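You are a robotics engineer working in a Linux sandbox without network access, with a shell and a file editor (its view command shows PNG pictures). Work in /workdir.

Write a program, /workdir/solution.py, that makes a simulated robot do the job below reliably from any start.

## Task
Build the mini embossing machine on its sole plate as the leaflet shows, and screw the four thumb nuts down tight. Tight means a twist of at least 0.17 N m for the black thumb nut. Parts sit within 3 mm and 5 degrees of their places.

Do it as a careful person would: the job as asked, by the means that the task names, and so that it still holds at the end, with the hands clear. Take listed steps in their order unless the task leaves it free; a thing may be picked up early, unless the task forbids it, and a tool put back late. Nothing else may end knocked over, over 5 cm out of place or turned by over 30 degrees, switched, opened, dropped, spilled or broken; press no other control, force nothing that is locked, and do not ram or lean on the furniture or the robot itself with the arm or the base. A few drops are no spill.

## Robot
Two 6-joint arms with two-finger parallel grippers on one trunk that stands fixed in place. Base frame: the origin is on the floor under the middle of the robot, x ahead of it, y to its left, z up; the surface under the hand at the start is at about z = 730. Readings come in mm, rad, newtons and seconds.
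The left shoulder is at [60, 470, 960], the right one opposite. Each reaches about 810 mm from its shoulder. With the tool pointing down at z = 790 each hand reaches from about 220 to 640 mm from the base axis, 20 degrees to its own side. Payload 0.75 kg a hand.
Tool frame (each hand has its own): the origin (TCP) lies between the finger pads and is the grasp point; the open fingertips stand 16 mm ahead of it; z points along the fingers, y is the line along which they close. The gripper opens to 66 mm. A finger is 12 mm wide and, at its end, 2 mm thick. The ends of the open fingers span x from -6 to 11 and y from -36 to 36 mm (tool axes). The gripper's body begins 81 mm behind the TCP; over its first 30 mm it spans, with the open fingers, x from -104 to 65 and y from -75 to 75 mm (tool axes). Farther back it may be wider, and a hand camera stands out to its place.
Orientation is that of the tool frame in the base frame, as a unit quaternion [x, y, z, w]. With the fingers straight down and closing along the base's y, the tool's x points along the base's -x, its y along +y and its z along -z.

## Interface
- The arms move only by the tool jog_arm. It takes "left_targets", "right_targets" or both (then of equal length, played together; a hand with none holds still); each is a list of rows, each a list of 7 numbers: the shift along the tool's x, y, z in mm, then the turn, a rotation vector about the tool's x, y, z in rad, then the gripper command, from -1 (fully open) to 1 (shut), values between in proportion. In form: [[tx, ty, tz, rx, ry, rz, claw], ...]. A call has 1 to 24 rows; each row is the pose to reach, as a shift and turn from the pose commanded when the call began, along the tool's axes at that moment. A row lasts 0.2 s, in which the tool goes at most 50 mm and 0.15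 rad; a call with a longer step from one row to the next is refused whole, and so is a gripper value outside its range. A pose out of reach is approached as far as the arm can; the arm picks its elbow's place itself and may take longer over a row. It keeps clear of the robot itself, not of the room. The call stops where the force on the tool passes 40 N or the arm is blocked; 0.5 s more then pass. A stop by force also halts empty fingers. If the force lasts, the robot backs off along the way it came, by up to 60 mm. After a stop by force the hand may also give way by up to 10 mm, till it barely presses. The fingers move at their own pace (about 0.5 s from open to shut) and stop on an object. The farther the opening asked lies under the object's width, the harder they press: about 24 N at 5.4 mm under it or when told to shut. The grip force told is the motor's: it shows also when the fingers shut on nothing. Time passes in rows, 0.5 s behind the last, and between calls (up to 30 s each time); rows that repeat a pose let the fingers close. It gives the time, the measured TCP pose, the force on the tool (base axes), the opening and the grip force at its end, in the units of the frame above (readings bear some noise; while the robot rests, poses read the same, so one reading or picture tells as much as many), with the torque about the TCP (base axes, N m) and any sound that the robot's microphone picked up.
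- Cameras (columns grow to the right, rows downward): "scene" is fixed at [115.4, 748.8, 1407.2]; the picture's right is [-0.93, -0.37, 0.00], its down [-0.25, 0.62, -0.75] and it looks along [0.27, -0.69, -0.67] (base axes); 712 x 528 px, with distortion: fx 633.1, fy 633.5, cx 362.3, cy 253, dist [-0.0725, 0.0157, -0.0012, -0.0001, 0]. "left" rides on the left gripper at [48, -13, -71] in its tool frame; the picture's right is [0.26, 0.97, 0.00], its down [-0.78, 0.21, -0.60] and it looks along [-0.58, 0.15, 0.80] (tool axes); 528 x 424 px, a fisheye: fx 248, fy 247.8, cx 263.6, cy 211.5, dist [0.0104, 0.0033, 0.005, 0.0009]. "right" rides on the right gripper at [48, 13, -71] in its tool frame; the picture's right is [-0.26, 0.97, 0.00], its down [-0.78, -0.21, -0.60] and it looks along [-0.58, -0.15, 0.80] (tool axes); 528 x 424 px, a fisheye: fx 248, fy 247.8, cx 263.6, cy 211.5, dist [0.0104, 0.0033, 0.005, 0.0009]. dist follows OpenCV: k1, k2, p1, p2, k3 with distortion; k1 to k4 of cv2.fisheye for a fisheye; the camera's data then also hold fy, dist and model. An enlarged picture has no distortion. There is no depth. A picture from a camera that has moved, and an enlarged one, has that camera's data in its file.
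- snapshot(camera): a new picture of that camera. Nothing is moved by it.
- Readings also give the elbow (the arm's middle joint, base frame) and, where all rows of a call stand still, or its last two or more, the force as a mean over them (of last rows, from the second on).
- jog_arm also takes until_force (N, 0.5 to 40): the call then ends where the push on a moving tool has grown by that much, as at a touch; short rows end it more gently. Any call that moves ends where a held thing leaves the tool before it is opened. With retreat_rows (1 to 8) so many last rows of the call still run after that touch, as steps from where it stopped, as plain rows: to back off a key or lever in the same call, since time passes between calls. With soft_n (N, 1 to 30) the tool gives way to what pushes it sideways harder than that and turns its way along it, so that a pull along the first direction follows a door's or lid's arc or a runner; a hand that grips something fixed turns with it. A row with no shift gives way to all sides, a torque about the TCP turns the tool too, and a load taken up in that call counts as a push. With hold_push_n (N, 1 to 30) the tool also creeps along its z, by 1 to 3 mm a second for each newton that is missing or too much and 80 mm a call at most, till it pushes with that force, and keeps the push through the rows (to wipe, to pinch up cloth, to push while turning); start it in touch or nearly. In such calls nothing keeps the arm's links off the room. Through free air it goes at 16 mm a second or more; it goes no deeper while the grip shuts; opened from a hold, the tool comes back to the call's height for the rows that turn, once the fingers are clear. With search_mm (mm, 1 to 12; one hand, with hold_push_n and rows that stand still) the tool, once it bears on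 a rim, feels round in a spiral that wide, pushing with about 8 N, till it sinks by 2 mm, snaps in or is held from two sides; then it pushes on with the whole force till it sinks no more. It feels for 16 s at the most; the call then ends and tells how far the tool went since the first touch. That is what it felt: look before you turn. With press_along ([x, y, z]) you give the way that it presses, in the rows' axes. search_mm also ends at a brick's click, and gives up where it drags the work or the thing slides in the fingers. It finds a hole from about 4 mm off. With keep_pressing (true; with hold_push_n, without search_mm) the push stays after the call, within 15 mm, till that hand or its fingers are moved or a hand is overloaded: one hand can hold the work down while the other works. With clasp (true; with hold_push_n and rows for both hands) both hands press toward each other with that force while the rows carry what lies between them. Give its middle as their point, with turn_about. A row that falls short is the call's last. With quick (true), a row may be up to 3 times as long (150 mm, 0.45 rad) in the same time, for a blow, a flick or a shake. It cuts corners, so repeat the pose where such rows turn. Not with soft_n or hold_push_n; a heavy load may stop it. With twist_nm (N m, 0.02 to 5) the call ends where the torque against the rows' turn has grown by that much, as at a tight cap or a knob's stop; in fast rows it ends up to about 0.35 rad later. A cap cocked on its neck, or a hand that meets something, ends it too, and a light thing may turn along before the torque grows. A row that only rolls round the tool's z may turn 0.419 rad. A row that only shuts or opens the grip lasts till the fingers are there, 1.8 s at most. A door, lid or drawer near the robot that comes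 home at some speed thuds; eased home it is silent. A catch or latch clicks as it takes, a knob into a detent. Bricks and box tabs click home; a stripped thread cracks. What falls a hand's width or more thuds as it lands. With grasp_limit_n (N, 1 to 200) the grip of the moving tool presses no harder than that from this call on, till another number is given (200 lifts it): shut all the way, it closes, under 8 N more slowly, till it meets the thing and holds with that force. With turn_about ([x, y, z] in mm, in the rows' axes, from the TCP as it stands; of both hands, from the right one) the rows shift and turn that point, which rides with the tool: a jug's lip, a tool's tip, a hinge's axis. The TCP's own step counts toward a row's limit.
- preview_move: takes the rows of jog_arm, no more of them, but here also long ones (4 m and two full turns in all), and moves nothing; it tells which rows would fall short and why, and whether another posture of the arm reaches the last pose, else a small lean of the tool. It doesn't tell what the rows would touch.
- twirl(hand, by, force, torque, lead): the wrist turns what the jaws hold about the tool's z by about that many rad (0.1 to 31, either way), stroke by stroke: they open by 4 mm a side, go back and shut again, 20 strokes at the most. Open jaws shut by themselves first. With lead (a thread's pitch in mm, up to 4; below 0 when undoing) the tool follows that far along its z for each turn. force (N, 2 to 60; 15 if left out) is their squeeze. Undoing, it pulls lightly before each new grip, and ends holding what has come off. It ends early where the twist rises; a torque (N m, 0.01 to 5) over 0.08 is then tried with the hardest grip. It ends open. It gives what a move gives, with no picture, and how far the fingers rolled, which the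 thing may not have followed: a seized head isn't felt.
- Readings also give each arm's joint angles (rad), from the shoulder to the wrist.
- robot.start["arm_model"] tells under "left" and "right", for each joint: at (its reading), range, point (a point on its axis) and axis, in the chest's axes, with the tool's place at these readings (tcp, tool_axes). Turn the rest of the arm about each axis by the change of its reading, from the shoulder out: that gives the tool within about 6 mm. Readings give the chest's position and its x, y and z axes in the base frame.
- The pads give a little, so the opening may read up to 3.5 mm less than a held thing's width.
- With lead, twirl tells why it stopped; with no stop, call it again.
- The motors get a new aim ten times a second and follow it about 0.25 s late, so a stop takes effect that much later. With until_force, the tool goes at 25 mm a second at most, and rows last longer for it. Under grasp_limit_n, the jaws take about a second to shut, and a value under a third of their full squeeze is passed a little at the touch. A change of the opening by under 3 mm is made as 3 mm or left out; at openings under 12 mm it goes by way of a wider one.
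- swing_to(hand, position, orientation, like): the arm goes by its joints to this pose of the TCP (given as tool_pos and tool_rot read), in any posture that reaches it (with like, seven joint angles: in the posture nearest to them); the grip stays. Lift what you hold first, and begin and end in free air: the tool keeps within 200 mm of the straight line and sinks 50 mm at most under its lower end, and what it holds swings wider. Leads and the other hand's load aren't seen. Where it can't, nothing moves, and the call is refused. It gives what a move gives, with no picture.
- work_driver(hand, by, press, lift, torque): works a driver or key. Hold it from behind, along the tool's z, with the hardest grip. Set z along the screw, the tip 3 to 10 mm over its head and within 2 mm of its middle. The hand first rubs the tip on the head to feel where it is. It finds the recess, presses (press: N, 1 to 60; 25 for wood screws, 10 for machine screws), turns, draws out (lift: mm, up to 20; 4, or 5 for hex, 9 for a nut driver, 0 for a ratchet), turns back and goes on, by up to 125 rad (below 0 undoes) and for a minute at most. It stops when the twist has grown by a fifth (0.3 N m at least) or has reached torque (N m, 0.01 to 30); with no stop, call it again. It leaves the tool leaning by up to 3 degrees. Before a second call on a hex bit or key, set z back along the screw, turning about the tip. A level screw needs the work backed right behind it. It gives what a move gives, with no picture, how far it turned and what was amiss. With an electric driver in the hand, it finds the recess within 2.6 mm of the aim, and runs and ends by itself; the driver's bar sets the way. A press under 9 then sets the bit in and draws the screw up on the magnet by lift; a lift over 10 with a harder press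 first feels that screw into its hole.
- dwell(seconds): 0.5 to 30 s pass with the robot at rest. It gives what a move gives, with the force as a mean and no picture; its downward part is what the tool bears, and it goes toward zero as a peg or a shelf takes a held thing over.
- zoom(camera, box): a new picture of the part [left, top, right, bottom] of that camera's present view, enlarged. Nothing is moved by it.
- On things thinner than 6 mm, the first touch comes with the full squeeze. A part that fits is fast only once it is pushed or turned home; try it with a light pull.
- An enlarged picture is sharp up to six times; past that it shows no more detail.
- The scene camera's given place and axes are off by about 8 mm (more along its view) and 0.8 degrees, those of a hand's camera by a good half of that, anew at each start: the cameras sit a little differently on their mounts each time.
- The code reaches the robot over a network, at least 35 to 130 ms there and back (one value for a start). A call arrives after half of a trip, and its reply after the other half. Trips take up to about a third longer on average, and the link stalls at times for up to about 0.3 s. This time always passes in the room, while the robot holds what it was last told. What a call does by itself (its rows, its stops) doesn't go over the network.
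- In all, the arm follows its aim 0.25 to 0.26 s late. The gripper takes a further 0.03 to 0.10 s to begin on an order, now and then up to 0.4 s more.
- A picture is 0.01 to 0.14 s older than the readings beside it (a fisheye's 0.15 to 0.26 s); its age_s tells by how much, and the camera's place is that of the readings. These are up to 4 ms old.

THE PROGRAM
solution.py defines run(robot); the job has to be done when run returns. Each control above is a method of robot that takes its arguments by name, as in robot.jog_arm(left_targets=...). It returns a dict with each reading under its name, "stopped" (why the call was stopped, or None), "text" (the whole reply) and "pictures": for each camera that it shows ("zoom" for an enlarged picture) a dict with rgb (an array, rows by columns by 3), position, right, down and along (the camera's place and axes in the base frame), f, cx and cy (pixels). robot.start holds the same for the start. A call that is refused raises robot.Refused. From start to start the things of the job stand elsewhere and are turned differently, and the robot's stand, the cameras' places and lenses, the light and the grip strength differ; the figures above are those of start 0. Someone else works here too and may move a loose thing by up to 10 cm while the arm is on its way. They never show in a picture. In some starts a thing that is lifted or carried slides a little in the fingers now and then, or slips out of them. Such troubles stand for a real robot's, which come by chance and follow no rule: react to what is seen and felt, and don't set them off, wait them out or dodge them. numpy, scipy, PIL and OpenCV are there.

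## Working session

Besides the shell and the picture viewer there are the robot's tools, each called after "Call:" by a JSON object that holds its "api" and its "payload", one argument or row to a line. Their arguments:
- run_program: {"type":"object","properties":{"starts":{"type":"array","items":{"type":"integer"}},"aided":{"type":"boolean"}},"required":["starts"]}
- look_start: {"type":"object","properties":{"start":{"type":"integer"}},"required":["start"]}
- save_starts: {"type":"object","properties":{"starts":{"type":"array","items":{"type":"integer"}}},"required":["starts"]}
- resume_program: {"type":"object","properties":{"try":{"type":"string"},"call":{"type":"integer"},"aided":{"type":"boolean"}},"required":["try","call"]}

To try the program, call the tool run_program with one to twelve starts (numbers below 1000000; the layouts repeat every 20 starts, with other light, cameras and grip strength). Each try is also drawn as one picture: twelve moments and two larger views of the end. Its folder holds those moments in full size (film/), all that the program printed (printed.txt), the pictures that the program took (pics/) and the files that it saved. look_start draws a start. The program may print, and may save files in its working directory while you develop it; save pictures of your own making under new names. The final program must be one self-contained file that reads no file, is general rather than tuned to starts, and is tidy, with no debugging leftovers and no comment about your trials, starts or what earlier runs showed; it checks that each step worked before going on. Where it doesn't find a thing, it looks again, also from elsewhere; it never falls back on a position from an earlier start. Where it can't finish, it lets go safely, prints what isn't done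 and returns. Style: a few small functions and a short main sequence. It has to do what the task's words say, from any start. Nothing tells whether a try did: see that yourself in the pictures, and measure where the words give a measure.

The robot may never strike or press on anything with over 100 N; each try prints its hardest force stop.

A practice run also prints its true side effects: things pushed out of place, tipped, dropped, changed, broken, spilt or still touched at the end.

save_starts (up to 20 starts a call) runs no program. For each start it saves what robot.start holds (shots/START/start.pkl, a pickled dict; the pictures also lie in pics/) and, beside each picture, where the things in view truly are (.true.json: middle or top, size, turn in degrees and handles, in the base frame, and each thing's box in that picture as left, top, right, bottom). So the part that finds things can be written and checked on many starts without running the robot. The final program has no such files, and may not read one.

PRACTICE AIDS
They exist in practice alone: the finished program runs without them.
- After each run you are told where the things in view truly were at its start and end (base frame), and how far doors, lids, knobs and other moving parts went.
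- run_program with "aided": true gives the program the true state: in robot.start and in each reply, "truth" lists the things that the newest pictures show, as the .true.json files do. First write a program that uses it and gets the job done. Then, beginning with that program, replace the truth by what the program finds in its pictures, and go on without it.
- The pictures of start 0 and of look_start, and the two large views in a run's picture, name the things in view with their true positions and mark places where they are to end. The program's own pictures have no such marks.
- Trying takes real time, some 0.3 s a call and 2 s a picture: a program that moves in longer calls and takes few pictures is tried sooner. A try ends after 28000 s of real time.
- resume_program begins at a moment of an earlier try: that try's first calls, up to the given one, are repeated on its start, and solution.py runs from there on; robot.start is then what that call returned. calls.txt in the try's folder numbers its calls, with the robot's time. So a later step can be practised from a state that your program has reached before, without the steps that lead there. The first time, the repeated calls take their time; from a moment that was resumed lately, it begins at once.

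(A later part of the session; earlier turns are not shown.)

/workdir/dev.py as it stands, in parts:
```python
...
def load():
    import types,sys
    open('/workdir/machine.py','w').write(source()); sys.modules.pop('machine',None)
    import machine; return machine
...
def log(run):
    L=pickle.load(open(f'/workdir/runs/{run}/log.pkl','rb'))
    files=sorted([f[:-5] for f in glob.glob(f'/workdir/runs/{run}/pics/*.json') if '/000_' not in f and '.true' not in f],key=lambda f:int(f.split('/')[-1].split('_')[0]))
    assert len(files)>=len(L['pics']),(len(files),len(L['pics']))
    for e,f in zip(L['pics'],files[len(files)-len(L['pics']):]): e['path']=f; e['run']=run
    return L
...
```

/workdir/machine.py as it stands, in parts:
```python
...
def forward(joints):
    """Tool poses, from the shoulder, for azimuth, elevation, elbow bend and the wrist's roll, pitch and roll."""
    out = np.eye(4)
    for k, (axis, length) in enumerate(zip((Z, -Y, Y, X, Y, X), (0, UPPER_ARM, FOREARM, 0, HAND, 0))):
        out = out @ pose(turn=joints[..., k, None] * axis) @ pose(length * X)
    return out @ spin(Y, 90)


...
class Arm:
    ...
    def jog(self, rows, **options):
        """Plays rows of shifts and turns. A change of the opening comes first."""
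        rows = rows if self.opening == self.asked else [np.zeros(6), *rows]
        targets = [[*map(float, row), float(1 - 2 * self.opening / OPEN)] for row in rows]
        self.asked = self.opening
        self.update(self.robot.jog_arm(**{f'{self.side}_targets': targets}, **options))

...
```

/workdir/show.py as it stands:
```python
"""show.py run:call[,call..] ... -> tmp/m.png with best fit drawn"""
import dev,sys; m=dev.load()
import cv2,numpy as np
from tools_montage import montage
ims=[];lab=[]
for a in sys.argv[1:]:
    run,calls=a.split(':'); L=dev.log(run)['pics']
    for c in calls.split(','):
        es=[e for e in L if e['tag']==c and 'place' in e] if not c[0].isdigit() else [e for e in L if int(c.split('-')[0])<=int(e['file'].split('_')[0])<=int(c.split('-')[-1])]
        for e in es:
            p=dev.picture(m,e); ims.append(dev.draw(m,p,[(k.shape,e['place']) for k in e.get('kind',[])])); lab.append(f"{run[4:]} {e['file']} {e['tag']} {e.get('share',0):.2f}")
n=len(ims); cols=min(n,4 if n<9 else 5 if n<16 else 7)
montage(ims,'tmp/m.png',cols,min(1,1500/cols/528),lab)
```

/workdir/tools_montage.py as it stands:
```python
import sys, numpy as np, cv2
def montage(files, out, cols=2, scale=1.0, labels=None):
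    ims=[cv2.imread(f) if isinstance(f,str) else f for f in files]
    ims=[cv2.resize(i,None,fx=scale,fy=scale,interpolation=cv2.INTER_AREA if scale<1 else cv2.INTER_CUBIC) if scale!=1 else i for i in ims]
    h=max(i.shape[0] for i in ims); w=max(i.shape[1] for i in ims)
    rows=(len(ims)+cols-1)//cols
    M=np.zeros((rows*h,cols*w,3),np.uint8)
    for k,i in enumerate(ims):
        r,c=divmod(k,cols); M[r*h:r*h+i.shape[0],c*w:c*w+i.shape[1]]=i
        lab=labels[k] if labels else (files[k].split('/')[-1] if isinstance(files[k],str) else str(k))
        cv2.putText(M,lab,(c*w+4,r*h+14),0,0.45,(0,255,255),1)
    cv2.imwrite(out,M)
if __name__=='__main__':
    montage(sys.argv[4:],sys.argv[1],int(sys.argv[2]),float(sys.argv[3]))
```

```bash
cd /workdir && grep -v '   jog\|checkpoint\|scan' runs/022_start7/log.txt | cut -c1-170 | sed -n '48,100p'; echo == 11;  grep -v '   jog\|checkpoint\|scan' runs/022_start11/log.txt | cut -c1-170 | head -60
```

```text
[295 t=361]  held [-0.7  1.9 -0.8 -3.1 -0.5 -0.3] share 0.72
[295 t=361] PUT (array([ 0.,  0., 30.]), 'lean', 51, 'seat')
[300 t=369]  held [ 0.3 -0.6  1.3  0.9 -0.3 -0.1] share 0.72
[308 t=378]  lower True [ 0.1 -1.   0.7]
[317 t=391]  inspect [ 1.6  1.3 -0.3  0.   1.3  1.5] share 0.80
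[317 t=391] PICK feed bed [ 48. 346.  15.] share 0.89 tilt 0 ('left', 'lean', 15, 'w', 58.0, 'open', 66.0, 'cost', 2.5, 'seat')
[323 t=405]  confirm [ 0.6  0.2 -0.3 -0.  -0.   0.1] share 0.90
[330 t=414]  held [-0.7  0.  -0.  -0.1 -0.2  0.4] share 0.88
[330 t=414] PUT (array([-41.,   0.,  10.]), 'lean', 15, 'seat')
[336 t=426]  held [ 0.9 -0.1 -1.3 -0.  -3.1 -0. ] share 0.89
[344 t=438]  lower False [ 1.2 -1.1  7.4]
[346 t=440]  held [ 0.2 -0.1  0.5 -0.4 -0.1 -0. ] share 0.90
[346 t=440] PUT (array([-41.,   0.,  10.]), 'lean', 18, 'seat')
[350 t=443]  held [ 0.1 -0.  -0.1 -0.  -0.  -0. ] share 0.90
[357 t=453]  lower False [ 0.3 -1.9  7.1]
[359 t=456]  held [-0.  -0.1  0.1 -0.2  0.1  0.1] share 0.91
[359 t=456] PUT (array([-41.,   0.,  10.]), 'lean', 18, 'seat')
[363 t=458]  held [ 0.1 -0.  -0.  -0.  -0.1 -0. ] share 0.90
[369 t=467]  lower True [ 0.3 -0.9  0.4]
[374 t=472]  inspect [-0.5  0.2  0.1 -0.  -0.5 -0.7] share 0.91
[374 t=472] PICK feed bed [-127.  334.   15.] share 0.87 tilt 0 ('left', 'lean', 37, 'w', 56.0, 'open', 66.0, 'cost', 9.8, 'seat')
[379 t=481]  confirm [-0.5  0.1  0.6 -0.  -0.  -0.1] share 0.86
[387 t=491]  held [-0.1 -0.6  0.5 -0.1  0.1  0.2] share 0.80
[387 t=491] PUT (array([41.,  0., 18.]), 'lean', 37, 'seat')
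[391 t=496]  held [ 0.   0.2  0.6 -0.1 -0.   0.1] share 0.79
[399 t=506]  lower True [0.7 0.7 0.9]
[404 t=510]  inspect [ 0.6  0.7 -0.2 -0.3 -0.5 -0.2] share 0.88
[404 t=510] PICK cream bearing block [ 58. 244.  21.] share 0.87 tilt 0 ('left', 'lean', 8, 'w', 14.0, 'open', 32.0, 'cost', 1.6, 'seat')
[408 t=516]  confirm [-1.4  0.4 -0.6  0.1 -0.  -0.4] share 0.88
[415 t=525]  held [-0.6  0.  -0.3 -0.1 -0.2  0.3] share 0.80
[415 t=525] PUT (array([ 0., 46., 72.]), 'lean', 7, 'seat')
[419 t=529]  held [ 1.3  0.3 -5.3  0.8 -1.5 -0.3] share 0.80
[419 t=529] PUT (array([ 0., 46., 78.]), 'lean', 6, 'seat')
[423 t=532]  held [ 0.7 -0.1 -3.6 -0.1 -1.3  0.1] share 0.76
[423 t=532] PUT (array([ 0., 46., 78.]), 'lean', 5, 'seat')
[427 t=534]  held [ 2.  -0.  -3.2 -0.6 -3.  -0.8] share 0.72
[427 t=534] PUT (array([-145.,    0.,   42.]), 'lean', 2, 'stop')
[431 t=541]  held [-2.2  0.   1.7  0.3  4.1  0.5] share 0.80
[436 t=550]  lower True [ 0.5 -0.3  0.6]
[439 t=554] SAY Trying again: the cream bearing block keeps moving in the fingers.
[439 t=554] PICK cream bearing block [ 59. 244.  22.] share 1.00 tilt 180 ('left', 'lean', 8, 'w', 14.0, 'open', 32.0, 'cost', 1.6, 'seat')
[443 t=557]  confirm [-1.7 -1.3 -0.1 -0.   0.  -0.8] share 0.88
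[449 t=564]  held [ 0.5 -0.4  0.   0.2  0.1 -0.7] share 0.78
[449 t=564] PUT (array([ 0., 46., 72.]), 'lean', 7, 'seat')
[453 t=568]  held [-1.1 -0.  -1.  -0.7  2.5  0.5] share 0.80
[462 t=580]  lower False [ 1.1 -0.5  6.4]
[464 t=582]  held [-1.1 -0.2 -1.  -0.8  2.7  0.3] share 0.77
[464 t=582] PUT (array([-145.,    0.,   42.]), 'lean', 2, 'stop')
[468 t=587]  held [-3.1  0.1 -0.9  0.4 13.7  0.1] share 0.80
[468 t=587] PUT (array([ 0., 46., 72.]), 'lean', 12, 'seat')
[472 t=593]  held [ 0.2  0.1 -1.6  0.1 -0.1  0.1] share 0.79
[481 t=603]  lower True [-0.3  0.3  1.2]
[486 t=607]  inspect [-0.2 -0.3 -0.4 -0.5 -0.3 -0. ] share 0.85
== 11
[112 t=122] SURVEY 15 []
[112 t=122] PICK teal bearing block [119. -71.  10.] share 0.93 tilt 1 ('right', 'lean', 22, 'w', 14.0, 'open', 32.0, 'cost', 3.3, 'seat')
[116 t=129]  confirm [-0.5  0.3  0.5  0.1  0.5  0.2] share 0.84
[125 t=141]  held [-0.1 -0.1  0.2 -1.9  0.2  0.6] share 0.89
[125 t=141] PUT (array([  0., -46.,  16.]), 'lean', 22, 'seat')
[130 t=151]  held [ 0.   0.7 -0.2  2.5  0.1 -0.1] share 0.85
[138 t=162]  lower True [0.4 0.3 0.3]
[146 t=169]  inspect [ 0.3  0.4  1.7 -0.2 -0.9  0.2] share 0.96
[146 t=169] PICK teal bearing block [-148.  -66.    9.] share 0.90 tilt 2 ('left', 'lean', 2, 'w', 14.0, 'open', 32.0, 'cost', 2.2, 'seat')
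[151 t=178]  confirm [ 0.3  0.2  0.7  1.7 -0.7 -0.1] share 0.90
[161 t=190]  held [-1.  -0.3  1.3 -0.2  0.3 -0.6] share 0.83
[161 t=190] PUT (array([ 0., 46., 16.]), 'lean', 0, 'seat')
[165 t=195]  held [ 0.   0.1 -0.  -0.1  0.1 -0.1] share 0.82
[177 t=210]  lower True [-0.2 -0.   0.8]
[182 t=215]  inspect [ 0.6 -0.8  0.5 -0.2  0.2  0.5] share 0.92
[182 t=215] PICK plain roller [  91. -251.   22.] share 0.80 tilt 0 ('right', 'lean', 0, 'w', 22.0, 'open', 40.0, 'cost', 2.9, 'seat')
[188 t=228]  confirm [-0.5  0.6 -0.2  0.  -0.  -0.2] share 0.84
[198 t=241]  held [-0.5 -0.  -1.8 -0.6  1.   0.5] share 0.76
[198 t=241] PUT (array([ 0.,  0., 33.]), 'lean', 59, 'seat')
[203 t=249]  held [-0.1  1.7 -0.5  2.4  0.6 -0.2] share 0.71
[211 t=259]  lower True [ 0.5 -0.2  1.3]
[216 t=265]  inspect [ 0.6  0.3 -2.3  0.6 -0.2 -0. ] share 0.94
[216 t=265] PICK feed bed [-85. 320.  15.] share 0.87 tilt 0 ('left', 'lean', 7, 'w', 58.0, 'open', 66.0, 'cost', 3.1, 'seat')
[222 t=279]  confirm [ 0.3  0.3 -0.2  0.   0.1  0.1] share 0.89
[230 t=289]  held [-0.2  0.4 -0.1 -0.1 -0.4  0. ] share 0.90
[230 t=289] PUT (array([-41.,   0.,  10.]), 'lean', 8, 'seat')
[234 t=293]  held [-0.1 -0.1  0.1 -0.2  0.2 -0. ] share 0.84
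[243 t=306]  lower True [-0.  -1.6  0.5]
[248 t=311]  inspect [-0.1  1.2  0.1 -0.1 -0.5  0.2] share 0.88
[248 t=311] PICK feed bed [113. 294.  15.] share 0.86 tilt 0 ('left', 'lean', 23, 'w', 56.0, 'open', 66.0, 'cost', 9.2, 'seat')
[254 t=325]  confirm [-0.3  0.4 -0.1  0.  -0.   0. ] share 0.87
[262 t=335]  held [-0.6 -0.6  0.1 -0.1  0.2 -0.1] share 0.84
[262 t=335] PUT (array([41.,  0., 13.]), 'lean', 22, 'seat')
[266 t=340]  held [ 0.2  0.   0.1 -0.  -0.2 -0. ] share 0.82
[272 t=347]  lower True [-0.6  0.2 -0.2]
[277 t=351]  inspect [-0.2 -0.1 -0.  -0.  -0.4  0.2] share 0.90
[277 t=351] PICK cream bearing block [ -8. 313.  21.] share 0.93 tilt 0 ('left', 'lean', 8, 'w', 14.0, 'open', 32.0, 'cost', 0.9, 'seat')
[281 t=357]  confirm [-0.3 -0.6 -0.3  0.   0.3  0.1] share 0.75
[289 t=367]  held [ 0.2 -0.9  0.1 -0.8 -0.3  0. ] share 0.77
[289 t=367] PUT (array([ 0., 46., 30.]), 'lean', 7, 'seat')
[294 t=376]  held [-0.2  0.3 -0.   0.4  0.1 -0.1] share 0.74
[304 t=389]  lower True [-0.3  0.   0. ]
[309 t=394]  inspect [-0.1 -0.1  0.8  0.4  0.3 -0.1] share 0.72
[309 t=394] PICK cream bearing block [120. 119.   5.] share 0.93 tilt 90 ('left', 'lean', 12, 'w', 42.0, 'open', 52.0, 'cost', 20.4, 'stop')
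[313 t=406]  confirm [ 0.5  2.9  2.9  0.   0.2 -0.2] share 0.87
[321 t=419] SAY Trying again: the fingers missed the cream bearing block.
[326 t=426] PICK cream bearing block [149.  93.   3.] share 0.88 tilt 102 None
[326 t=426] SAY Trying again: no grasp takes the cream bearing block to its seat.
[331 t=435] PICK cream bearing block [149.  92.   3.] share 0.90 tilt 102 None
[331 t=435] SAY Trying again: no grasp takes the cream bearing block to its seat.
[336 t=445] PICK cream bearing block [149.  93.   3.] share 0.87 tilt 102 None
[336 t=445] SAY Trying again: no grasp takes the cream bearing block to its seat.
[341 t=455] PICK cream bearing block [149.  92.   3.] share 0.91 tilt 78 None
[341 t=455] SAY Trying again: no grasp takes the cream bearing block to its seat.
[347 t=465] PICK cream bearing block [149.  93.   3.] share 0.87 tilt 78 None
[347 t=465] SAY Trying again: no grasp takes the cream bearing block to its seat.
[352 t=476] PICK cream bearing block [149.  92.   3.] share 0.91 tilt 78 None
[352 t=476] SAY Trying again: no grasp takes the cream bearing block to its seat.
[357 t=486] PICK cream bearing block [149.  93.   3.] share 0.87 tilt 102 None
[357 t=486] SAY Trying again: no grasp takes the cream bearing block to its seat.
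```

```bash
cd /workdir && grep -v '   jog\|checkpoint\|scan' runs/022_start18/log.txt | cut -c1-190 | grep -v "held\|confirm" | head -90
```

```text
[219 t=233] SURVEY 15 []
[219 t=233] PICK teal bearing block [  97. -107.    9.] share 0.94 tilt 0 ('right', 'lean', 12, 'w', 14.0, 'open', 32.0, 'cost', 7.9, 'seat')
[233 t=255] PUT (array([  0., -46.,  30.]), 'lean', 2, 'seat')
[237 t=259] PUT (array([  0., -46.,  30.]), 'lean', 3, 'seat')
[241 t=262] PUT (array([  0., -46.,  30.]), 'lean', 2, 'seat')
[245 t=264] PUT (array([  0., -46.,  30.]), 'lean', 2, 'seat')
[254 t=275]  lower True [-0.6 -0.3 -0.1]
[257 t=280] SAY Trying again: the teal bearing block keeps moving in the fingers.
[257 t=280] PICK teal bearing block [  97. -106.   10.] share 1.00 tilt 0 ('right', 'lean', 14, 'w', 14.0, 'open', 44.0, 'cost', 7.2, 'seat')
[271 t=301] PUT (array([  0., -46.,  22.]), 'lean', 7, 'seat')
[287 t=322]  lower True [-0.5 -0.3 -1.3]
[292 t=327]  inspect [ 0.3  0.2  0.9  0.1  0.1 -0.3] share 0.94
[292 t=327] PICK teal bearing block [-144.  -54.    9.] share 0.91 tilt 1 ('right', 'lean', 30, 'w', 14.0, 'open', 32.0, 'cost', 3.7, 'seat')
[297 t=336] SAY Trying again: the teal bearing block is not where it was seen.
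[300 t=340] PICK teal bearing block [-129.  -26.   10.] share 0.95 tilt 0 ('right', 'lean', 30, 'w', 14.0, 'open', 32.0, 'cost', 3.7, 'seat')
[309 t=353] PUT (array([ 0., 46., 16.]), 'lean', 30, 'seat')
[326 t=372]  lower True [-0.9 -0.3 -1. ]
[331 t=376]  inspect [ 0.8  0.5  0.5 -1.1 -0.1  0.2] share 0.95
[331 t=376] PICK plain roller [  91. -250.   22.] share 0.82 tilt 0 ('right', 'lean', 0, 'w', 22.0, 'open', 40.0, 'cost', 3.1, 'seat')
[346 t=401] PUT (array([ 0.,  0., 30.]), 'lean', 49, 'seat')
[357 t=418]  lower False [2.1 1.3 7.9]
[359 t=421] PUT (array([ 0.,  0., 30.]), 'lean', 48, 'seat')
[368 t=430]  lower True [ 0.1 -0.4  0.1]
[377 t=441]  inspect [ 0.1  1.8 -2.4 -0.7 -0.7 -0.6] share 0.89
[377 t=441] SAY Trying again: the plain roller does not sit in its place.
[377 t=441] PICK plain roller [-2. -2. 32.] share 1.00 tilt 131 ('right', 'lean', 49, 'w', 22.0, 'open', 32.0, 'cost', 4.8, 'seat')
[391 t=465] PUT (array([ 0.,  0., 30.]), 'lean', 49, 'seat')
[403 t=477]  lower True [0.2 0.2 1.3]
[408 t=482]  inspect [ 0.2 -0.4 -0.6 -1.6 -1.   0.3] share 0.88
[408 t=482] PICK feed bed [-120.  340.   15.] share 0.85 tilt 0 ('left', 'lean', 37, 'w', 58.0, 'open', 66.0, 'cost', 5.6, 'seat')
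[419 t=501] PUT (array([-41.,   0.,  10.]), 'lean', 37, 'seat')
[430 t=519]  lower False [ 0.6 -4.3  8.9]
[432 t=522] PUT (array([-41.,   0.,  10.]), 'lean', 37, 'seat')
[444 t=535]  lower False [ 1.8 -3.3  7.8]
[446 t=538] PUT (array([-41.,   0.,  10.]), 'lean', 37, 'seat')
[458 t=550]  lower True [-0.2  0.  -0.5]
[463 t=554]  inspect [-0.9  0.7 -0.  -0.1 -0.1  0.1] share 0.72
[463 t=554] PICK feed bed [ 38. 287.  15.] share 0.86 tilt 0 ('left', 'lean', 15, 'w', 56.0, 'open', 66.0, 'cost', 14.4, 'stop')
[476 t=574] PUT (array([-145.,    0.,    0.]), 'lean', 14, 'stop')
[488 t=589]  lower True [ 1.1 -1.   3.2]
[491 t=592] PICK feed bed [-145.    0.   15.] share 1.00 tilt 0 ('right', 'lean', 30, 'w', 56.0, 'open', 66.0, 'cost', 9.2, 'seat')
[503 t=612] PUT (array([41.,  0., 16.]), 'lean', 30, 'seat')
[516 t=632]  lower True [0.1 0.5 1.1]
[521 t=636]  inspect [ 0.2 -0.9 -0.  -0.1 -0.4 -0.1] share 0.85
[521 t=636] PICK cream bearing block [ 16. 367.  21.] share 0.87 tilt 0 ('left', 'lean', 30, 'w', 14.0, 'open', 32.0, 'cost', 3.4, 'seat')
[533 t=659] PUT (array([ 0., 46., 72.]), 'lean', 29, 'seat')
[548 t=682]  lower True [ 0.7 -0.2 -0.3]
[553 t=686]  inspect [-0.2 -0.  -0.1 -0.   0.2  0.5] share 0.81
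[553 t=686] PICK cream bearing block [ 54. 103.  21.] share 0.88 tilt 180 ('left', 'lean', 25, 'w', 14.0, 'open', 32.0, 'cost', 9.5, 'stop')
[566 t=706] PUT (array([-145.,    0.,   42.]), 'lean', 23, 'stop')
[576 t=723]  lower True [-0.5 -0.8  0.8]
[579 t=727] PICK cream bearing block [-145.   -0.   21.] share 1.00 tilt 180 ('right', 'lean', 15, 'w', 14.0, 'open', 32.0, 'cost', 1.1, 'seat')
[591 t=744] PUT (array([  0., -46.,  30.]), 'lean', 16, 'seat')
[605 t=768]  lower True [0.6 0.6 0.4]
[610 t=772]  inspect [ 0.7 -0.5  0.7 -0.2 -0.3 -0.1] share 0.72
[610 t=772] PICK roller with crank [  21. -267.   34.] share 0.95 tilt 0 ('right', 'lean', 12, 'w', 22.0, 'open', 40.0, 'cost', 1.1, 'seat')
[620 t=790] PUT (array([ 0.,  0., 72.]), 'lean', 12, 'seat')
[632 t=803]  lower True [-0.2  0.2  2.2]
[637 t=808]  inspect [-0.4 -0.2  2.2  0.8  1.1 -0.2] share 0.78
[637 t=808] PICK orange bearing block [ 93. 208.  13.] share 0.94 tilt 0 ('left', 'lean', 30, 'w', 14.0, 'open', 32.0, 'cost', 3.2, 'seat')
[650 t=825] PUT (array([ 0., 46., 72.]), 'lean', 29, 'seat')
[665 t=848]  lower True [ 0.3 -0.8  1.6]
[670 t=852]  inspect [ 0.6  0.6  1.1 -0.1 -1.5 -0.1] share 0.96
[670 t=852] PICK orange bearing block [-82. 207.  12.] share 0.96 tilt 0 ('left', 'lean', 15, 'w', 14.0, 'open', 32.0, 'cost', 6.8, 'stop')
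[681 t=866] PUT (array([-145.,    0.,    0.]), 'lean', 15, 'stop')
[690 t=883]  lower True [ 0.8 -0.6  0.5]
[693 t=887] PICK orange bearing block [-145.    0.   12.] share 1.00 tilt 0 ('right', 'lean', 8, 'w', 14.0, 'open', 32.0, 'cost', 1.6, 'seat')
[704 t=903] PUT (array([  0., -46.,  78.]), 'lean', 7, 'seat')
[718 t=923]  lower True [-0.   0.  -1.7]
[723 t=928]  inspect [ 0.7 -1.   1.2 -2.3 -1.8 -0.4] share 0.91
[723 t=928] PICK hood [ -99. -175.   20.] share 0.91 tilt 0 ('right', 'lean', 23, 'w', 12.0, 'open', 30.0, 'cost', 1.8, 'seat')
[738 t=950] PUT (array([ 0.,  0., 96.]), 'lean', 23, 'seat')
[749 t=963]  lower True [-0.1 -0.5  1.5]
[754 t=967]  inspect [-0.1  0.5 -0.9  0.  -0.2  0.1] share 0.97
[754 t=967] PICK thumb nut [-158. -407.   -7.] share 0.84 tilt 0 ('right', 'lean', 7, 'w', 23.0, 'open', 41.0, 'cost', 1.0, 'seat')
[763 t=979] PUT (array([-28., -46., 109.]), 'lean', 8, 'seat')
[776 t=997]  lower True [1.1 0.4 1.5]
[782 t=1004]  inspect [ 0.8  0.4  5.7  0.8 -0.8 -6.4] share 0.77
[782 t=1004] STROKE right 205 lean 0
[839 t=1180]  screwed (True,)
[841 t=1180]  inspect [ 0.7  0.3  0.9  1.6 -0.3 -2.2] share 0.81
[841 t=1180] STROKE right 205 lean 0
[874 t=1204] PROBE [-28. -46.] lean 0 grip 32.8 -0.12/-26 0.33/-30 0.29/-30 0.22/-31 0.14/-31 0.28/-31 0.42/-32 0.44/-36 0.51/-40 0.39/-41 0.35/-41 0.26/-41 0.18/-41
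[877 t=1208] PICK thumb nut [ -94. -398.   -6.] share 0.76 tilt 0 ('right', 'lean', 23, 'w', 23.0, 'open', 41.0, 'cost', 1.6, 'seat')
[890 t=1226] PUT (array([ 28., -46., 109.]), 'lean', 23, 'seat')
[901 t=1238]  lower True [0.8 0.7 2.4]
[907 t=1246]  inspect [-0.3 -0.1  5.8 -0.1  0.1 -4.8] share 0.72
[907 t=1246] STROKE right 125 lean 22
[969 t=1453]  screwed (True,)
[971 t=1453]  inspect [ 0.2 -1.3  0.5  0.2 -0.3  0.9] share 0.77
```

```bash
cd /workdir && awk -F'[][ ]' '$2>=219 && $2<=257' runs/022_start18/log.txt | cut -c1-200; echo;  awk -F'[][ ]' '$2>=411 && $2<=431' runs/022_start7/log.txt | cut -c1-200
```

```text
[219 t=233] SURVEY 15 []
[219 t=233] [checkpoint : call 219, t=233]
[219 t=233] PICK teal bearing block [  97. -107.    9.] share 0.94 tilt 0 ('right', 'lean', 12, 'w', 14.0, 'open', 32.0, 'cost', 7.9, 'seat')
[220 t=242]    jog r 10 tip [ 72.1 -92.5 143. ] lean 11 w 66.1 F [-24.3 -17.7  -3. ] M [ 0.07 -0.3   0.01] 
[221 t=243]    jog r 4 tip [ 81.6 -86.3  61.1] lean 12 w 66.1 F [5.6 3.2 4.8] M [-0.19  0.26  0.  ] 
[223 t=243]  confirm [ 0.9  0.2  0.6 -0.2 -0.3 -0. ] share 0.92
[224 t=246]    jog r 3 tip [ 80.4 -86.2  35.6] lean 11 w 31.9 F [6.3 4.8 4.5] M [-0.29  0.22 -0.04] 
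[225 t=247]    jog r 2 tip [ 78.  -86.5  31.9] lean 11 w 31.9 F [26.4 18.7 -3.6] M [-0.24  0.22  0.01] 
[226 t=248]    jog r 2 tip [ 78.5 -87.   32. ] lean 11 w 31.9 F [27.  17.8 -5.3] M [-0.12  0.33  0.01] 
[227 t=249]    jog r 4 tip [ 81.1 -85.2  13.6] lean 12 w 31.9 F [-24.1 -15.8   4.3] M [-0.28  0.23 -0.05] 
[228 t=250]    jog r 2 tip [ 83.3 -83.9  13.5] lean 12 w 31.9 F [-25.5 -17.9   3.4] M [ 0.23 -0.25  0.03] 
[229 t=251]    jog r 2 tip [ 81.7 -83.8  11.6] lean 12 w 31.9 F [24.8 16.1 -6.4] M [-0.09 -0.03  0.01] 
[230 t=252]    jog r 2 tip [ 81.8 -84.6  13.2] lean 12 w 31.9 F [ 0.2 -0.3 -5.6] M [ 0.23 -0.16 -0.03] 
[231 t=253]    jog r 1 tip [ 81.6 -84.7  14.3] lean 12 w 12.9 F [19.1 11.4  0.3] M [-0.09  0.36 -0.01] 
[232 t=255]    jog r 6 tip [ 80.2 -84.4  59.6] lean 12 w 12.9 F [-3.5 -2.4 -7.5] M [ 0.12 -0.32  0.03] 
[233 t=255]  held [-0.5  0.   2.7 -2.2  0.  -1.1] share 0.86
[233 t=255] PUT (array([  0., -46.,  30.]), 'lean', 2, 'seat')
[234 t=258]    jog r 11 tip [-24.4 -45.2 153.9] lean 2 w 13.3 F [23.2 22.8  1.2] M [-0.01  0.02 -0.06] 
[235 t=259]    jog r 2 tip [-27.2 -45.9 133.2] lean 2 w 12.9 F [21.1 19.6  2.1] M [-0.28  0.13  0.05] 
[237 t=259]  held [-0.1  1.6  0.3  4.9 -0.1  0.1] share 0.88
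[237 t=259] PUT (array([  0., -46.,  30.]), 'lean', 3, 'seat')
[238 t=260]    jog r 2 tip [-26.8 -45.7 149.2] lean 2 w 12.9 F [23.8 23.   2.4] M [-0.3   0.2  -0.06] 
[239 t=262]    jog r 2 tip [-25.5 -44.9 139. ] lean 3 w 12.9 F [15.1 13.1  4.1] M [-0.3   0.21  0.03] 
[241 t=262]  held [ 0.1 -1.6 -0.2 -4.8 -0.2  0.1] share 0.88
[241 t=262] PUT (array([  0., -46.,  30.]), 'lean', 2, 'seat')
[242 t=263]    jog r 2 tip [-27.  -46.5 150.6] lean 2 w 12.9 F [-22.3 -21.7  -5.4] M [ 0.3  -0.17  0.06] 
[243 t=264]    jog r 2 tip [-27.  -45.9 134.6] lean 2 w 12.9 F [4.7 4.5 5.3] M [-0.17  0.25 -0.02] 
[245 t=264]  held [ 0.   1.4  0.2  4.4  0.3 -0. ] share 0.89
[245 t=264] PUT (array([  0., -46.,  30.]), 'lean', 2, 'seat')
[246 t=265]    jog r 2 tip [-27.  -45.1 148.3] lean 2 w 12.9 F [22.  21.   1.5] M [-0.24  0.13 -0.02] 
[247 t=266]    jog r 2 tip [-26.5 -45.4 133.3] lean 2 w 12.9 F [20.7 17.9  1. ] M [-0.16  0.29 -0.02] 
[249 t=266]  held [ 0.  -1.4 -0.1 -4.4 -0.3  0.1] share 0.88
[250 t=269]    jog r 9 tip [ 69.8 -93.7 152.5] lean 12 w 12.9 F [-14.1  -8.6  -1.1] M [-0.22  0.27  0.02] 
[251 t=270]    jog r 5 tip [ 82.7 -81.9  65.4] lean 12 w 12.9 F [-20.  -14.1   1.1] M [ 0.09 -0.28  0.05] 
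[252 t=272]    jog r 4 tip [ 81.5 -84.3  48.7] lean 12 w 13.3 F [-14.7  -9.5   2.4] M [-0.14  0.19 -0.06] 
[253 t=273]    jog r 4 tip [ 84.  -83.7  36.4] lean 12 w 12.9 F [5.7 5.1 4.1] M [-0.27  0.22 -0.03] 
[254 t=275]    jog r 5 tip [ 81.6 -84.5  13.9] lean 12 w 12.9 F [-12.   -7.8   3.2] M [-0.16  0.11  0.01] 
[254 t=275]  lower True [-0.6 -0.3 -0.1]
[255 t=277]    jog r 1 tip [ 80.7 -85.   13.1] lean 12 w 31.9 F [-18.8 -12.1   0. ] M [ 0.07 -0.31  0.  ] 
[256 t=278]    jog r 6 tip [ 78.7 -86.2  59.5] lean 12 w 31.9 F [-3.1 -1.4 -7.9] M [ 0.22 -0.26 -0.01] 
[257 t=280]    jog r 1 tip [ 79.1 -85.9  60.7] lean 12 w 66.1 F [ 3.5  2.9 -6.9] M [ 0.08  0.04 -0.03] 
[257 t=280] SAY Trying again: the teal bearing block keeps moving in the fingers.
[257 t=280] [checkpoint : call 257, t=280]
[257 t=280] PICK teal bearing block [  97. -106.   10.] share 1.00 tilt 0 ('right', 'lean', 14, 'w', 14.0, 'open', 44.0, 'cost', 7.2, 'seat')

[411 t=520]    jog l 2 tip [ 46.6 250.3  46.1] lean 8 w 32.0 F [ 8.2 -3.5  2.4] M [ 0.23  0.34 -0.1 ] 
[412 t=522]    jog l 5 tip [ 47.1 250.8  21.5] lean 7 w 32.0 F [-15.5   6.7   4.2] M [ 0.04  0.25 -0.01] 
[413 t=523]    jog l 1 tip [ 48.3 249.9  21.4] lean 8 w 13.0 F [-4.4  1.6  4.9] M [ 0.22  0.39 -0.04] 
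[414 t=525]    jog l 6 tip [ 44.4 250.8  67.7] lean 7 w 13.0 F [-2.1  1.9 -7.6] M [-0.2  -0.33  0.08] 
[415 t=525]  held [-0.6  0.  -0.3 -0.1 -0.2  0.3] share 0.80
[415 t=525] PUT (array([ 0., 46., 72.]), 'lean', 7, 'seat')
[416 t=528]    jog l 9 tip [-16.7  51.1 156.9] lean 8 w 13.0 F [-21.6  21.8  -4.6] M [-0.3  -0.21 -0.07] 
[417 t=529]    jog l 3 tip [-12.   44.9 101.3] lean 7 w 13.0 F [ 6.4 -7.   5.5] M [ 0.25  0.25 -0.03] 
[419 t=529]  held [ 1.3  0.3 -5.3  0.8 -1.5 -0.3] share 0.80
[419 t=529] PUT (array([ 0., 46., 78.]), 'lean', 6, 'seat')
[420 t=530]    jog l 3 tip [-20.2  55.2 144.5] lean 6 w 13.0 F [-0.9  0.3 -0.7] M [-0.03 -0.06  0.01] 
[421 t=532]    jog l 3 tip [-12.2  45.9  98.4] lean 6 w 13.0 F [ 4.5 -6.2  4.9] M [ 0.29  0.3  -0.02] 
[423 t=532]  held [ 0.7 -0.1 -3.6 -0.1 -1.3  0.1] share 0.76
[423 t=532] PUT (array([ 0., 46., 78.]), 'lean', 5, 'seat')
[424 t=533]    jog l 4 tip [-23.7  57.9 145.9] lean 4 w 13.0 F [ 10.8 -12.2  -3.5] M [-0.25 -0.31  0.02] 
[425 t=534]    jog l 4 tip [-11.8  45.3  95.2] lean 5 w 13.0 F [-24.   22.6  -2. ] M [-0.19 -0.2   0.04] 
[427 t=534]  held [ 2.  -0.  -3.2 -0.6 -3.  -0.8] share 0.72
[427 t=534] PUT (array([-145.,    0.,   42.]), 'lean', 2, 'stop')
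[428 t=539]    jog l 14 tip [-145.2   12.   146.6] lean 1 w 13.0 F [ 16.2 -22.7   0.9] M [0.32 0.22 0.02] 
[429 t=541]    jog l 5 tip [-143.5   12.    63. ] lean 2 w 13.0 F [ 2.4 -4.8  4.8] M [ 0.38  0.17 -0.05] 
[431 t=541]  held [-2.2  0.   1.7  0.3  4.1  0.5] share 0.80
```

```bash
cd /workdir && awk -F'[][ ]' '$2>=486 && $2<=520' runs/022_start7/log.txt | cut -c1-260; grep -n "PICK thumb\|SAY" runs/022_start18/log.txt | cut -c1-200 | head -14
```

```text
[486 t=607]  inspect [-0.2 -0.3 -0.4 -0.5 -0.3 -0. ] share 0.85
[486 t=607] [checkpoint : call 486, t=607]
[486 t=607] PICK cream bearing block [ 26. 135.  21.] share 0.91 tilt 0 ('left', 'lean', 37, 'w', 14.0, 'open', 32.0, 'cost', 5.4, 'seat')
[487 t=613]    jog l 22 tip [ 17.  121.3 157.2] lean 21 w 65.9 F [-27.   13.3  -5.4] M [-0.11 -0.34  0.14] 
[488 t=616]    jog l 12 tip [ 33.1 152.4 144.3] lean 38 w 65.9 F [-28.7   9.9  -1.8] M [-0.04 -0.32  0.18] 
[489 t=617]    jog l 4 tip [ 37.8 148.4  87.1] lean 38 w 65.9 F [ 6.8 -1.8  4.7] M [-0.01  0.34 -0.21] 
[491 t=617]  confirm [ 1.   1.5 -0.3 -0.1  0.  -0.2] share 0.77
[492 t=619]    jog l 3 tip [ 43.2 148.2  84.6] lean 37 w 32.0 F [24.1 -8.2 -1.3] M [ 0.06  0.3  -0.17] stopped in row 4 (left hand): the force on the tool passed its limit at 40 N (the readings are from after the stop); the commanded pose is now the measured o
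[493 t=620]    jog l 1 tip [ 42.5 148.1  86.4] lean 37 w 32.0 F [-18.8   6.4  -2.5] M [-0.06 -0.3   0.22] 
[494 t=622]    jog l 6 tip [ 48.1 151.2 155.4] lean 37 w 32.0 F [27.3 -9.4  0. ] M [ 0.    0.28 -0.2 ] stopped in row 6 (left hand): the force on the tool passed its limit at 40 N (the readings are from after the stop); the commanded pose is now the measured o
[495 t=623]    jog l 1 tip [ 48.2 151.6 167.5] lean 36 w 65.9 F [-14.2   4.9  -3.1] M [ 0.06  0.08 -0.02] 
[495 t=623] SAY Trying again: the fingers missed the cream bearing block.
[495 t=623] [checkpoint : call 495, t=623]
[495 t=623] scan [ 26. 135.] cream bearing block
[496 t=626]    jog l 10 tip [ 22.8 139.1 193.7] lean 26 w 65.9 F [ 17.6 -10.5   1.6] M [ 0.14  0.36 -0.08] 
[499 t=626] PICK cream bearing block [  8. 144.   9.] share 0.82 tilt 175 ('left', 'lean', 42, 'w', 14.0, 'open', 32.0, 'cost', 5.7, 'seat')
[500 t=633]    jog l 22 tip [ 23.3 149.1 172.9] lean 32 w 65.9 F [-23.7   9.7  -3.3] M [-0.04 -0.27  0.24] 
[501 t=635]    jog l 10 tip [ 22.2 160.5 156. ] lean 42 w 65.9 F [ 5.5 -2.3  4.4] M [ 0.16  0.14 -0.14] 
[502 t=637]    jog l 4 tip [ 19.8 160.3  72.3] lean 42 w 65.9 F [-19.5   6.    2.8] M [-0.12 -0.09  0.07] 
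[504 t=637] SAY Trying again: the cream bearing block is not where it was seen.
[504 t=637] [checkpoint : call 504, t=637]
[504 t=637] scan [  8. 144.] cream bearing block
[505 t=641]    jog l 17 tip [ -1.1 146.  185.5] lean 25 w 65.9 F [ 16.1 -12.    1.1] M [0.17 0.35 0.14] 
[509 t=641] PICK cream bearing block [ 27. 134.  21.] share 0.83 tilt 180 ('left', 'lean', 37, 'w', 14.0, 'open', 32.0, 'cost', 5.1, 'seat')
[510 t=648]    jog l 21 tip [ 21.5 148.4 159.6] lean 14 w 65.9 F [-20.8  10.5  -4.4] M [-0.07 -0.37  0.06] 
[511 t=652]    jog l 16 tip [ 34.3 151.  145.8] lean 37 w 65.9 F [-29.2  10.2  -2.8] M [-0.05 -0.34  0.23] 
[512 t=654]    jog l 4 tip [ 39.2 149.   86.2] lean 37 w 65.9 F [-5.   2.4  4.6] M [ 0.05  0.34 -0.19] 
[514 t=654]  confirm [ 1.2  0.   0.  -0.  -0.   0.3] share 0.80
[515 t=656]    jog l 3 tip [ 44.4 148.3  87.9] lean 37 w 32.0 F [-4.   0.2 -0.2] M [-0.09 -0.33  0.24] stopped in row 4 (left hand): the force on the tool passed its limit at 40 N (the readings are from after the stop); the commanded pose is now the measured o
[516 t=656]    jog l 1 tip [ 44.4 148.3  88. ] lean 37 w 32.0 F [-4.1  1.2  0.1] M [-0.04 -0.31  0.2 ] 
[517 t=658]    jog l 6 tip [ 49.9 153.1 161.1] lean 36 w 32.0 F [14.3 -4.4  2.4] M [ 0.02  0.27 -0.19] stopped in row 6 (left hand): the force on the tool passed its limit at 40 N (the readings are from after the stop); the commanded pose is now the measured o
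[518 t=659]    jog l 1 tip [ 49.9 153.  161.2] lean 36 w 65.9 F [-12.8   4.5  -3.5] M [-0.04 -0.13  0.07] 
[518 t=659] SAY Trying again: the fingers missed the cream bearing block.
[518 t=659] [checkpoint : call 518, t=659]
[518 t=659] scan [ 27. 134.] cream bearing block
[519 t=662]    jog l 10 tip [ 23.4 138.7 193.8] lean 26 w 65.9 F [17.6 -9.9  0.4] M [ 0.14  0.36 -0.11] 
137:[257 t=280] SAY Trying again: the teal bearing block keeps moving in the fingers.
179:[297 t=336] SAY Trying again: the teal bearing block is not where it was seen.
260:[377 t=441] SAY Trying again: the plain roller does not sit in its place.
656:[754 t=967] PICK thumb nut [-158. -407.   -7.] share 0.84 tilt 0 ('right', 'lean', 7, 'w', 23.0, 'open', 41.0, 'cost', 1.0, 'seat')
768:[877 t=1208] PICK thumb nut [ -94. -398.   -6.] share 0.76 tilt 0 ('right', 'lean', 23, 'w', 23.0, 'open', 41.0, 'cost', 1.6, 'seat')
887:[1007 t=1481] PICK thumb nut [  33. -395.   -7.] share 0.85 tilt 0 ('right', 'lean', 30, 'w', 23.0, 'open', 41.0, 'cost', 2.1, 'seat')
1003:[1136 t=1753] PICK thumb nut [ -35. -394.   -6.] share 0.80 tilt 62 None
1004:[1136 t=1753] SAY Trying again: no grasp takes the thumb nut to its seat.
1009:[1140 t=1760] PICK thumb nut [ -35. -394.   -6.] share 0.77 tilt 62 None
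1010:[1140 t=1760] SAY Trying again: no grasp takes the thumb nut to its seat.
1014:[1144 t=1765] PICK thumb nut [ -36. -395.   -6.] share 0.78 tilt 62 None
1015:[1144 t=1765] SAY Trying again: no grasp takes the thumb nut to its seat.
1019:[1147 t=1770] PICK thumb nut [ -34. -394.   -6.] share 0.77 tilt 62 None
1020:[1147 t=1770] SAY Trying again: no grasp takes the thumb nut to its seat.
```

```bash
cd /workdir && export OPENBLAS_NUM_THREADS=1; python3 show.py 022_start18:233,237,241,245 022_start7:415,419,423,427
```

```text
(no output)
```

View /workdir/tmp/m.png

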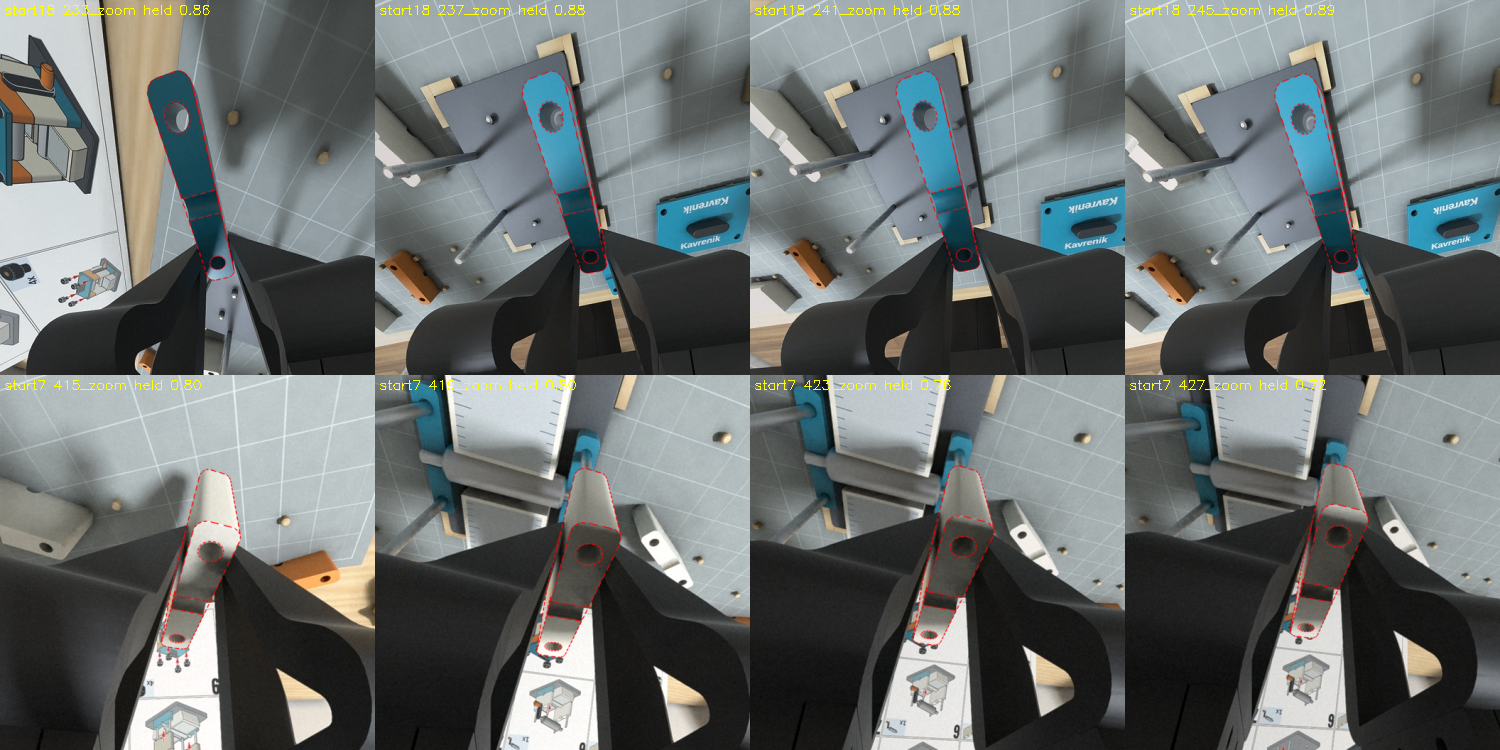

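```bash
cd /workdir && export OPENBLAS_NUM_THREADS=1
cat > t40.py <<'E'
import dev,re,pickle,numpy as np; m=dev.load(); from machine import *
for s in (5,6,15):
    L=pickle.load(open(f'runs/022_start{s}/log.pkl','rb'))['ctrl']
    calls={int(re.match(r'\[(\d+)',l).group(1)) for l in open(f'runs/022_start{s}/log.txt') if 'would meet' in l}
    seen=[]
    for c in L:
        if c[0] in calls:
            q=c[8]; 
            if any(abs(q-o).max()<.05 for o in seen): continue
            seen.append(q); sh=np.array([60,470 if c[1]=='left' else -470,960]); T=forward(q); t=T[:3,3]+sh
            print(s,c[0],c[1],'q',q,'tcp',t.round(),'wrist',(t-200*T[:3,2]).round(),'x',T[:3,0],'target q',c[7])
for s in (1,4,5,6,7,11,15,18):
    L=pickle.load(open(f'runs/022_start{s}/log.pkl','rb'))['ctrl']; F={}
    for l in open(f'runs/022_start{s}/log.txt'):
        g=re.match(r'\[(\d+).*jog.* F \[(.*?)\]',l)
        if g: F[int(g.group(1))]=norm(np.array(g.group(2).split(),float))
    for side in('left','right'):
        d=np.array([(c[8][2],F[c[0]]) for c in L if c[0] in F and c[1]==side])
        print(s,side,[(f'{lo}:{d[(d[:,0]>lo)&(d[:,0]<hi),1].max(initial=0):.0f}') for lo,hi in zip((.2,.3,.35,.4,.5,.7,1),(.3,.35,.4,.5,.7,1,3))],'stops',sum(not c[2] for c in L if c[1]==side))
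E
python3 t40.py
```

```text
5 188 left q [-1.04  1.26  2.34  2.52  0.36  0.37] tcp [283. 168. 848.] wrist [178. 267. 986.] x [ 0.52 -0.46  0.72] target q [-1.05  1.14  2.35  2.69  0.45  0.17]
6 663 right q [ 1.35  0.59  1.48 -1.22  0.96  2.22] tcp [313. -42. 774.] wrist [157. -37. 898.] x [-0.62 -0.04 -0.78] target q [ 1.35  0.57  1.47 -1.23  0.95  2.23]
6 693 right q [ 1.36  0.59  1.48 -1.22  0.96  2.17] tcp [311. -40. 775.] wrist [155. -36. 900.] x [-0.62 -0.09 -0.78] target q [ 1.36  0.57  1.47 -1.23  0.95  2.18]
6 727 right q [ 1.35  0.62  1.52 -1.28  0.94  2.24] tcp [313. -44. 779.] wrist [154. -46. 901.] x [-0.61 -0.07 -0.79] target q [ 1.35  0.58  1.52 -1.3   0.92  2.29]
15 304 right q [ 1.34  0.56  1.05 -0.81  1.41 -1.03] tcp [313. -30. 843.] wrist [182.  39. 978.] x [ 0.59 -0.32  0.74] target q [ 1.34  0.5   1.05 -0.81  1.38 -0.99]
1 left ['0.2:0', '0.3:27', '0.35:29', '0.4:32', '0.5:31', '0.7:26', '1:22'] stops 10
1 right ['0.2:0', '0.3:31', '0.35:33', '0.4:35', '0.5:35', '0.7:27', '1:22'] stops 4
4 left ['0.2:0', '0.3:0', '0.35:0', '0.4:0', '0.5:25', '0.7:21', '1:21'] stops 0
4 right ['0.2:30', '0.3:27', '0.35:33', '0.4:32', '0.5:29', '0.7:27', '1:20'] stops 0
5 left ['0.2:0', '0.3:0', '0.35:32', '0.4:30', '0.5:29', '0.7:23', '1:22'] stops 0
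5 right ['0.2:0', '0.3:0', '0.35:0', '0.4:26', '0.5:26', '0.7:26', '1:18'] stops 0
6 left ['0.2:23', '0.3:30', '0.35:35', '0.4:36', '0.5:33', '0.7:26', '1:22'] stops 8
6 right ['0.2:0', '0.3:31', '0.35:31', '0.4:34', '0.5:33', '0.7:25', '1:18'] stops 5
7 left ['0.2:33', '0.3:33', '0.35:35', '0.4:35', '0.5:30', '0.7:28', '1:21'] stops 18
7 right ['0.2:0', '0.3:0', '0.35:0', '0.4:27', '0.5:27', '0.7:25', '1:18'] stops 0
11 left ['0.2:0', '0.3:0', '0.35:27', '0.4:31', '0.5:28', '0.7:25', '1:20'] stops 0
11 right ['0.2:0', '0.3:25', '0.35:0', '0.4:9', '0.5:32', '0.7:23', '1:20'] stops 0
15 left ['0.2:0', '0.3:0', '0.35:0', '0.4:30', '0.5:28', '0.7:26', '1:22'] stops 0
15 right ['0.2:0', '0.3:0', '0.35:32', '0.4:30', '0.5:32', '0.7:25', '1:23'] stops 0
18 left ['0.2:28', '0.3:34', '0.35:34', '0.4:33', '0.5:29', '0.7:23', '1:23'] stops 0
18 right ['0.2:32', '0.3:33', '0.35:35', '0.4:34', '0.5:36', '0.7:27', '1:23'] stops 6
```

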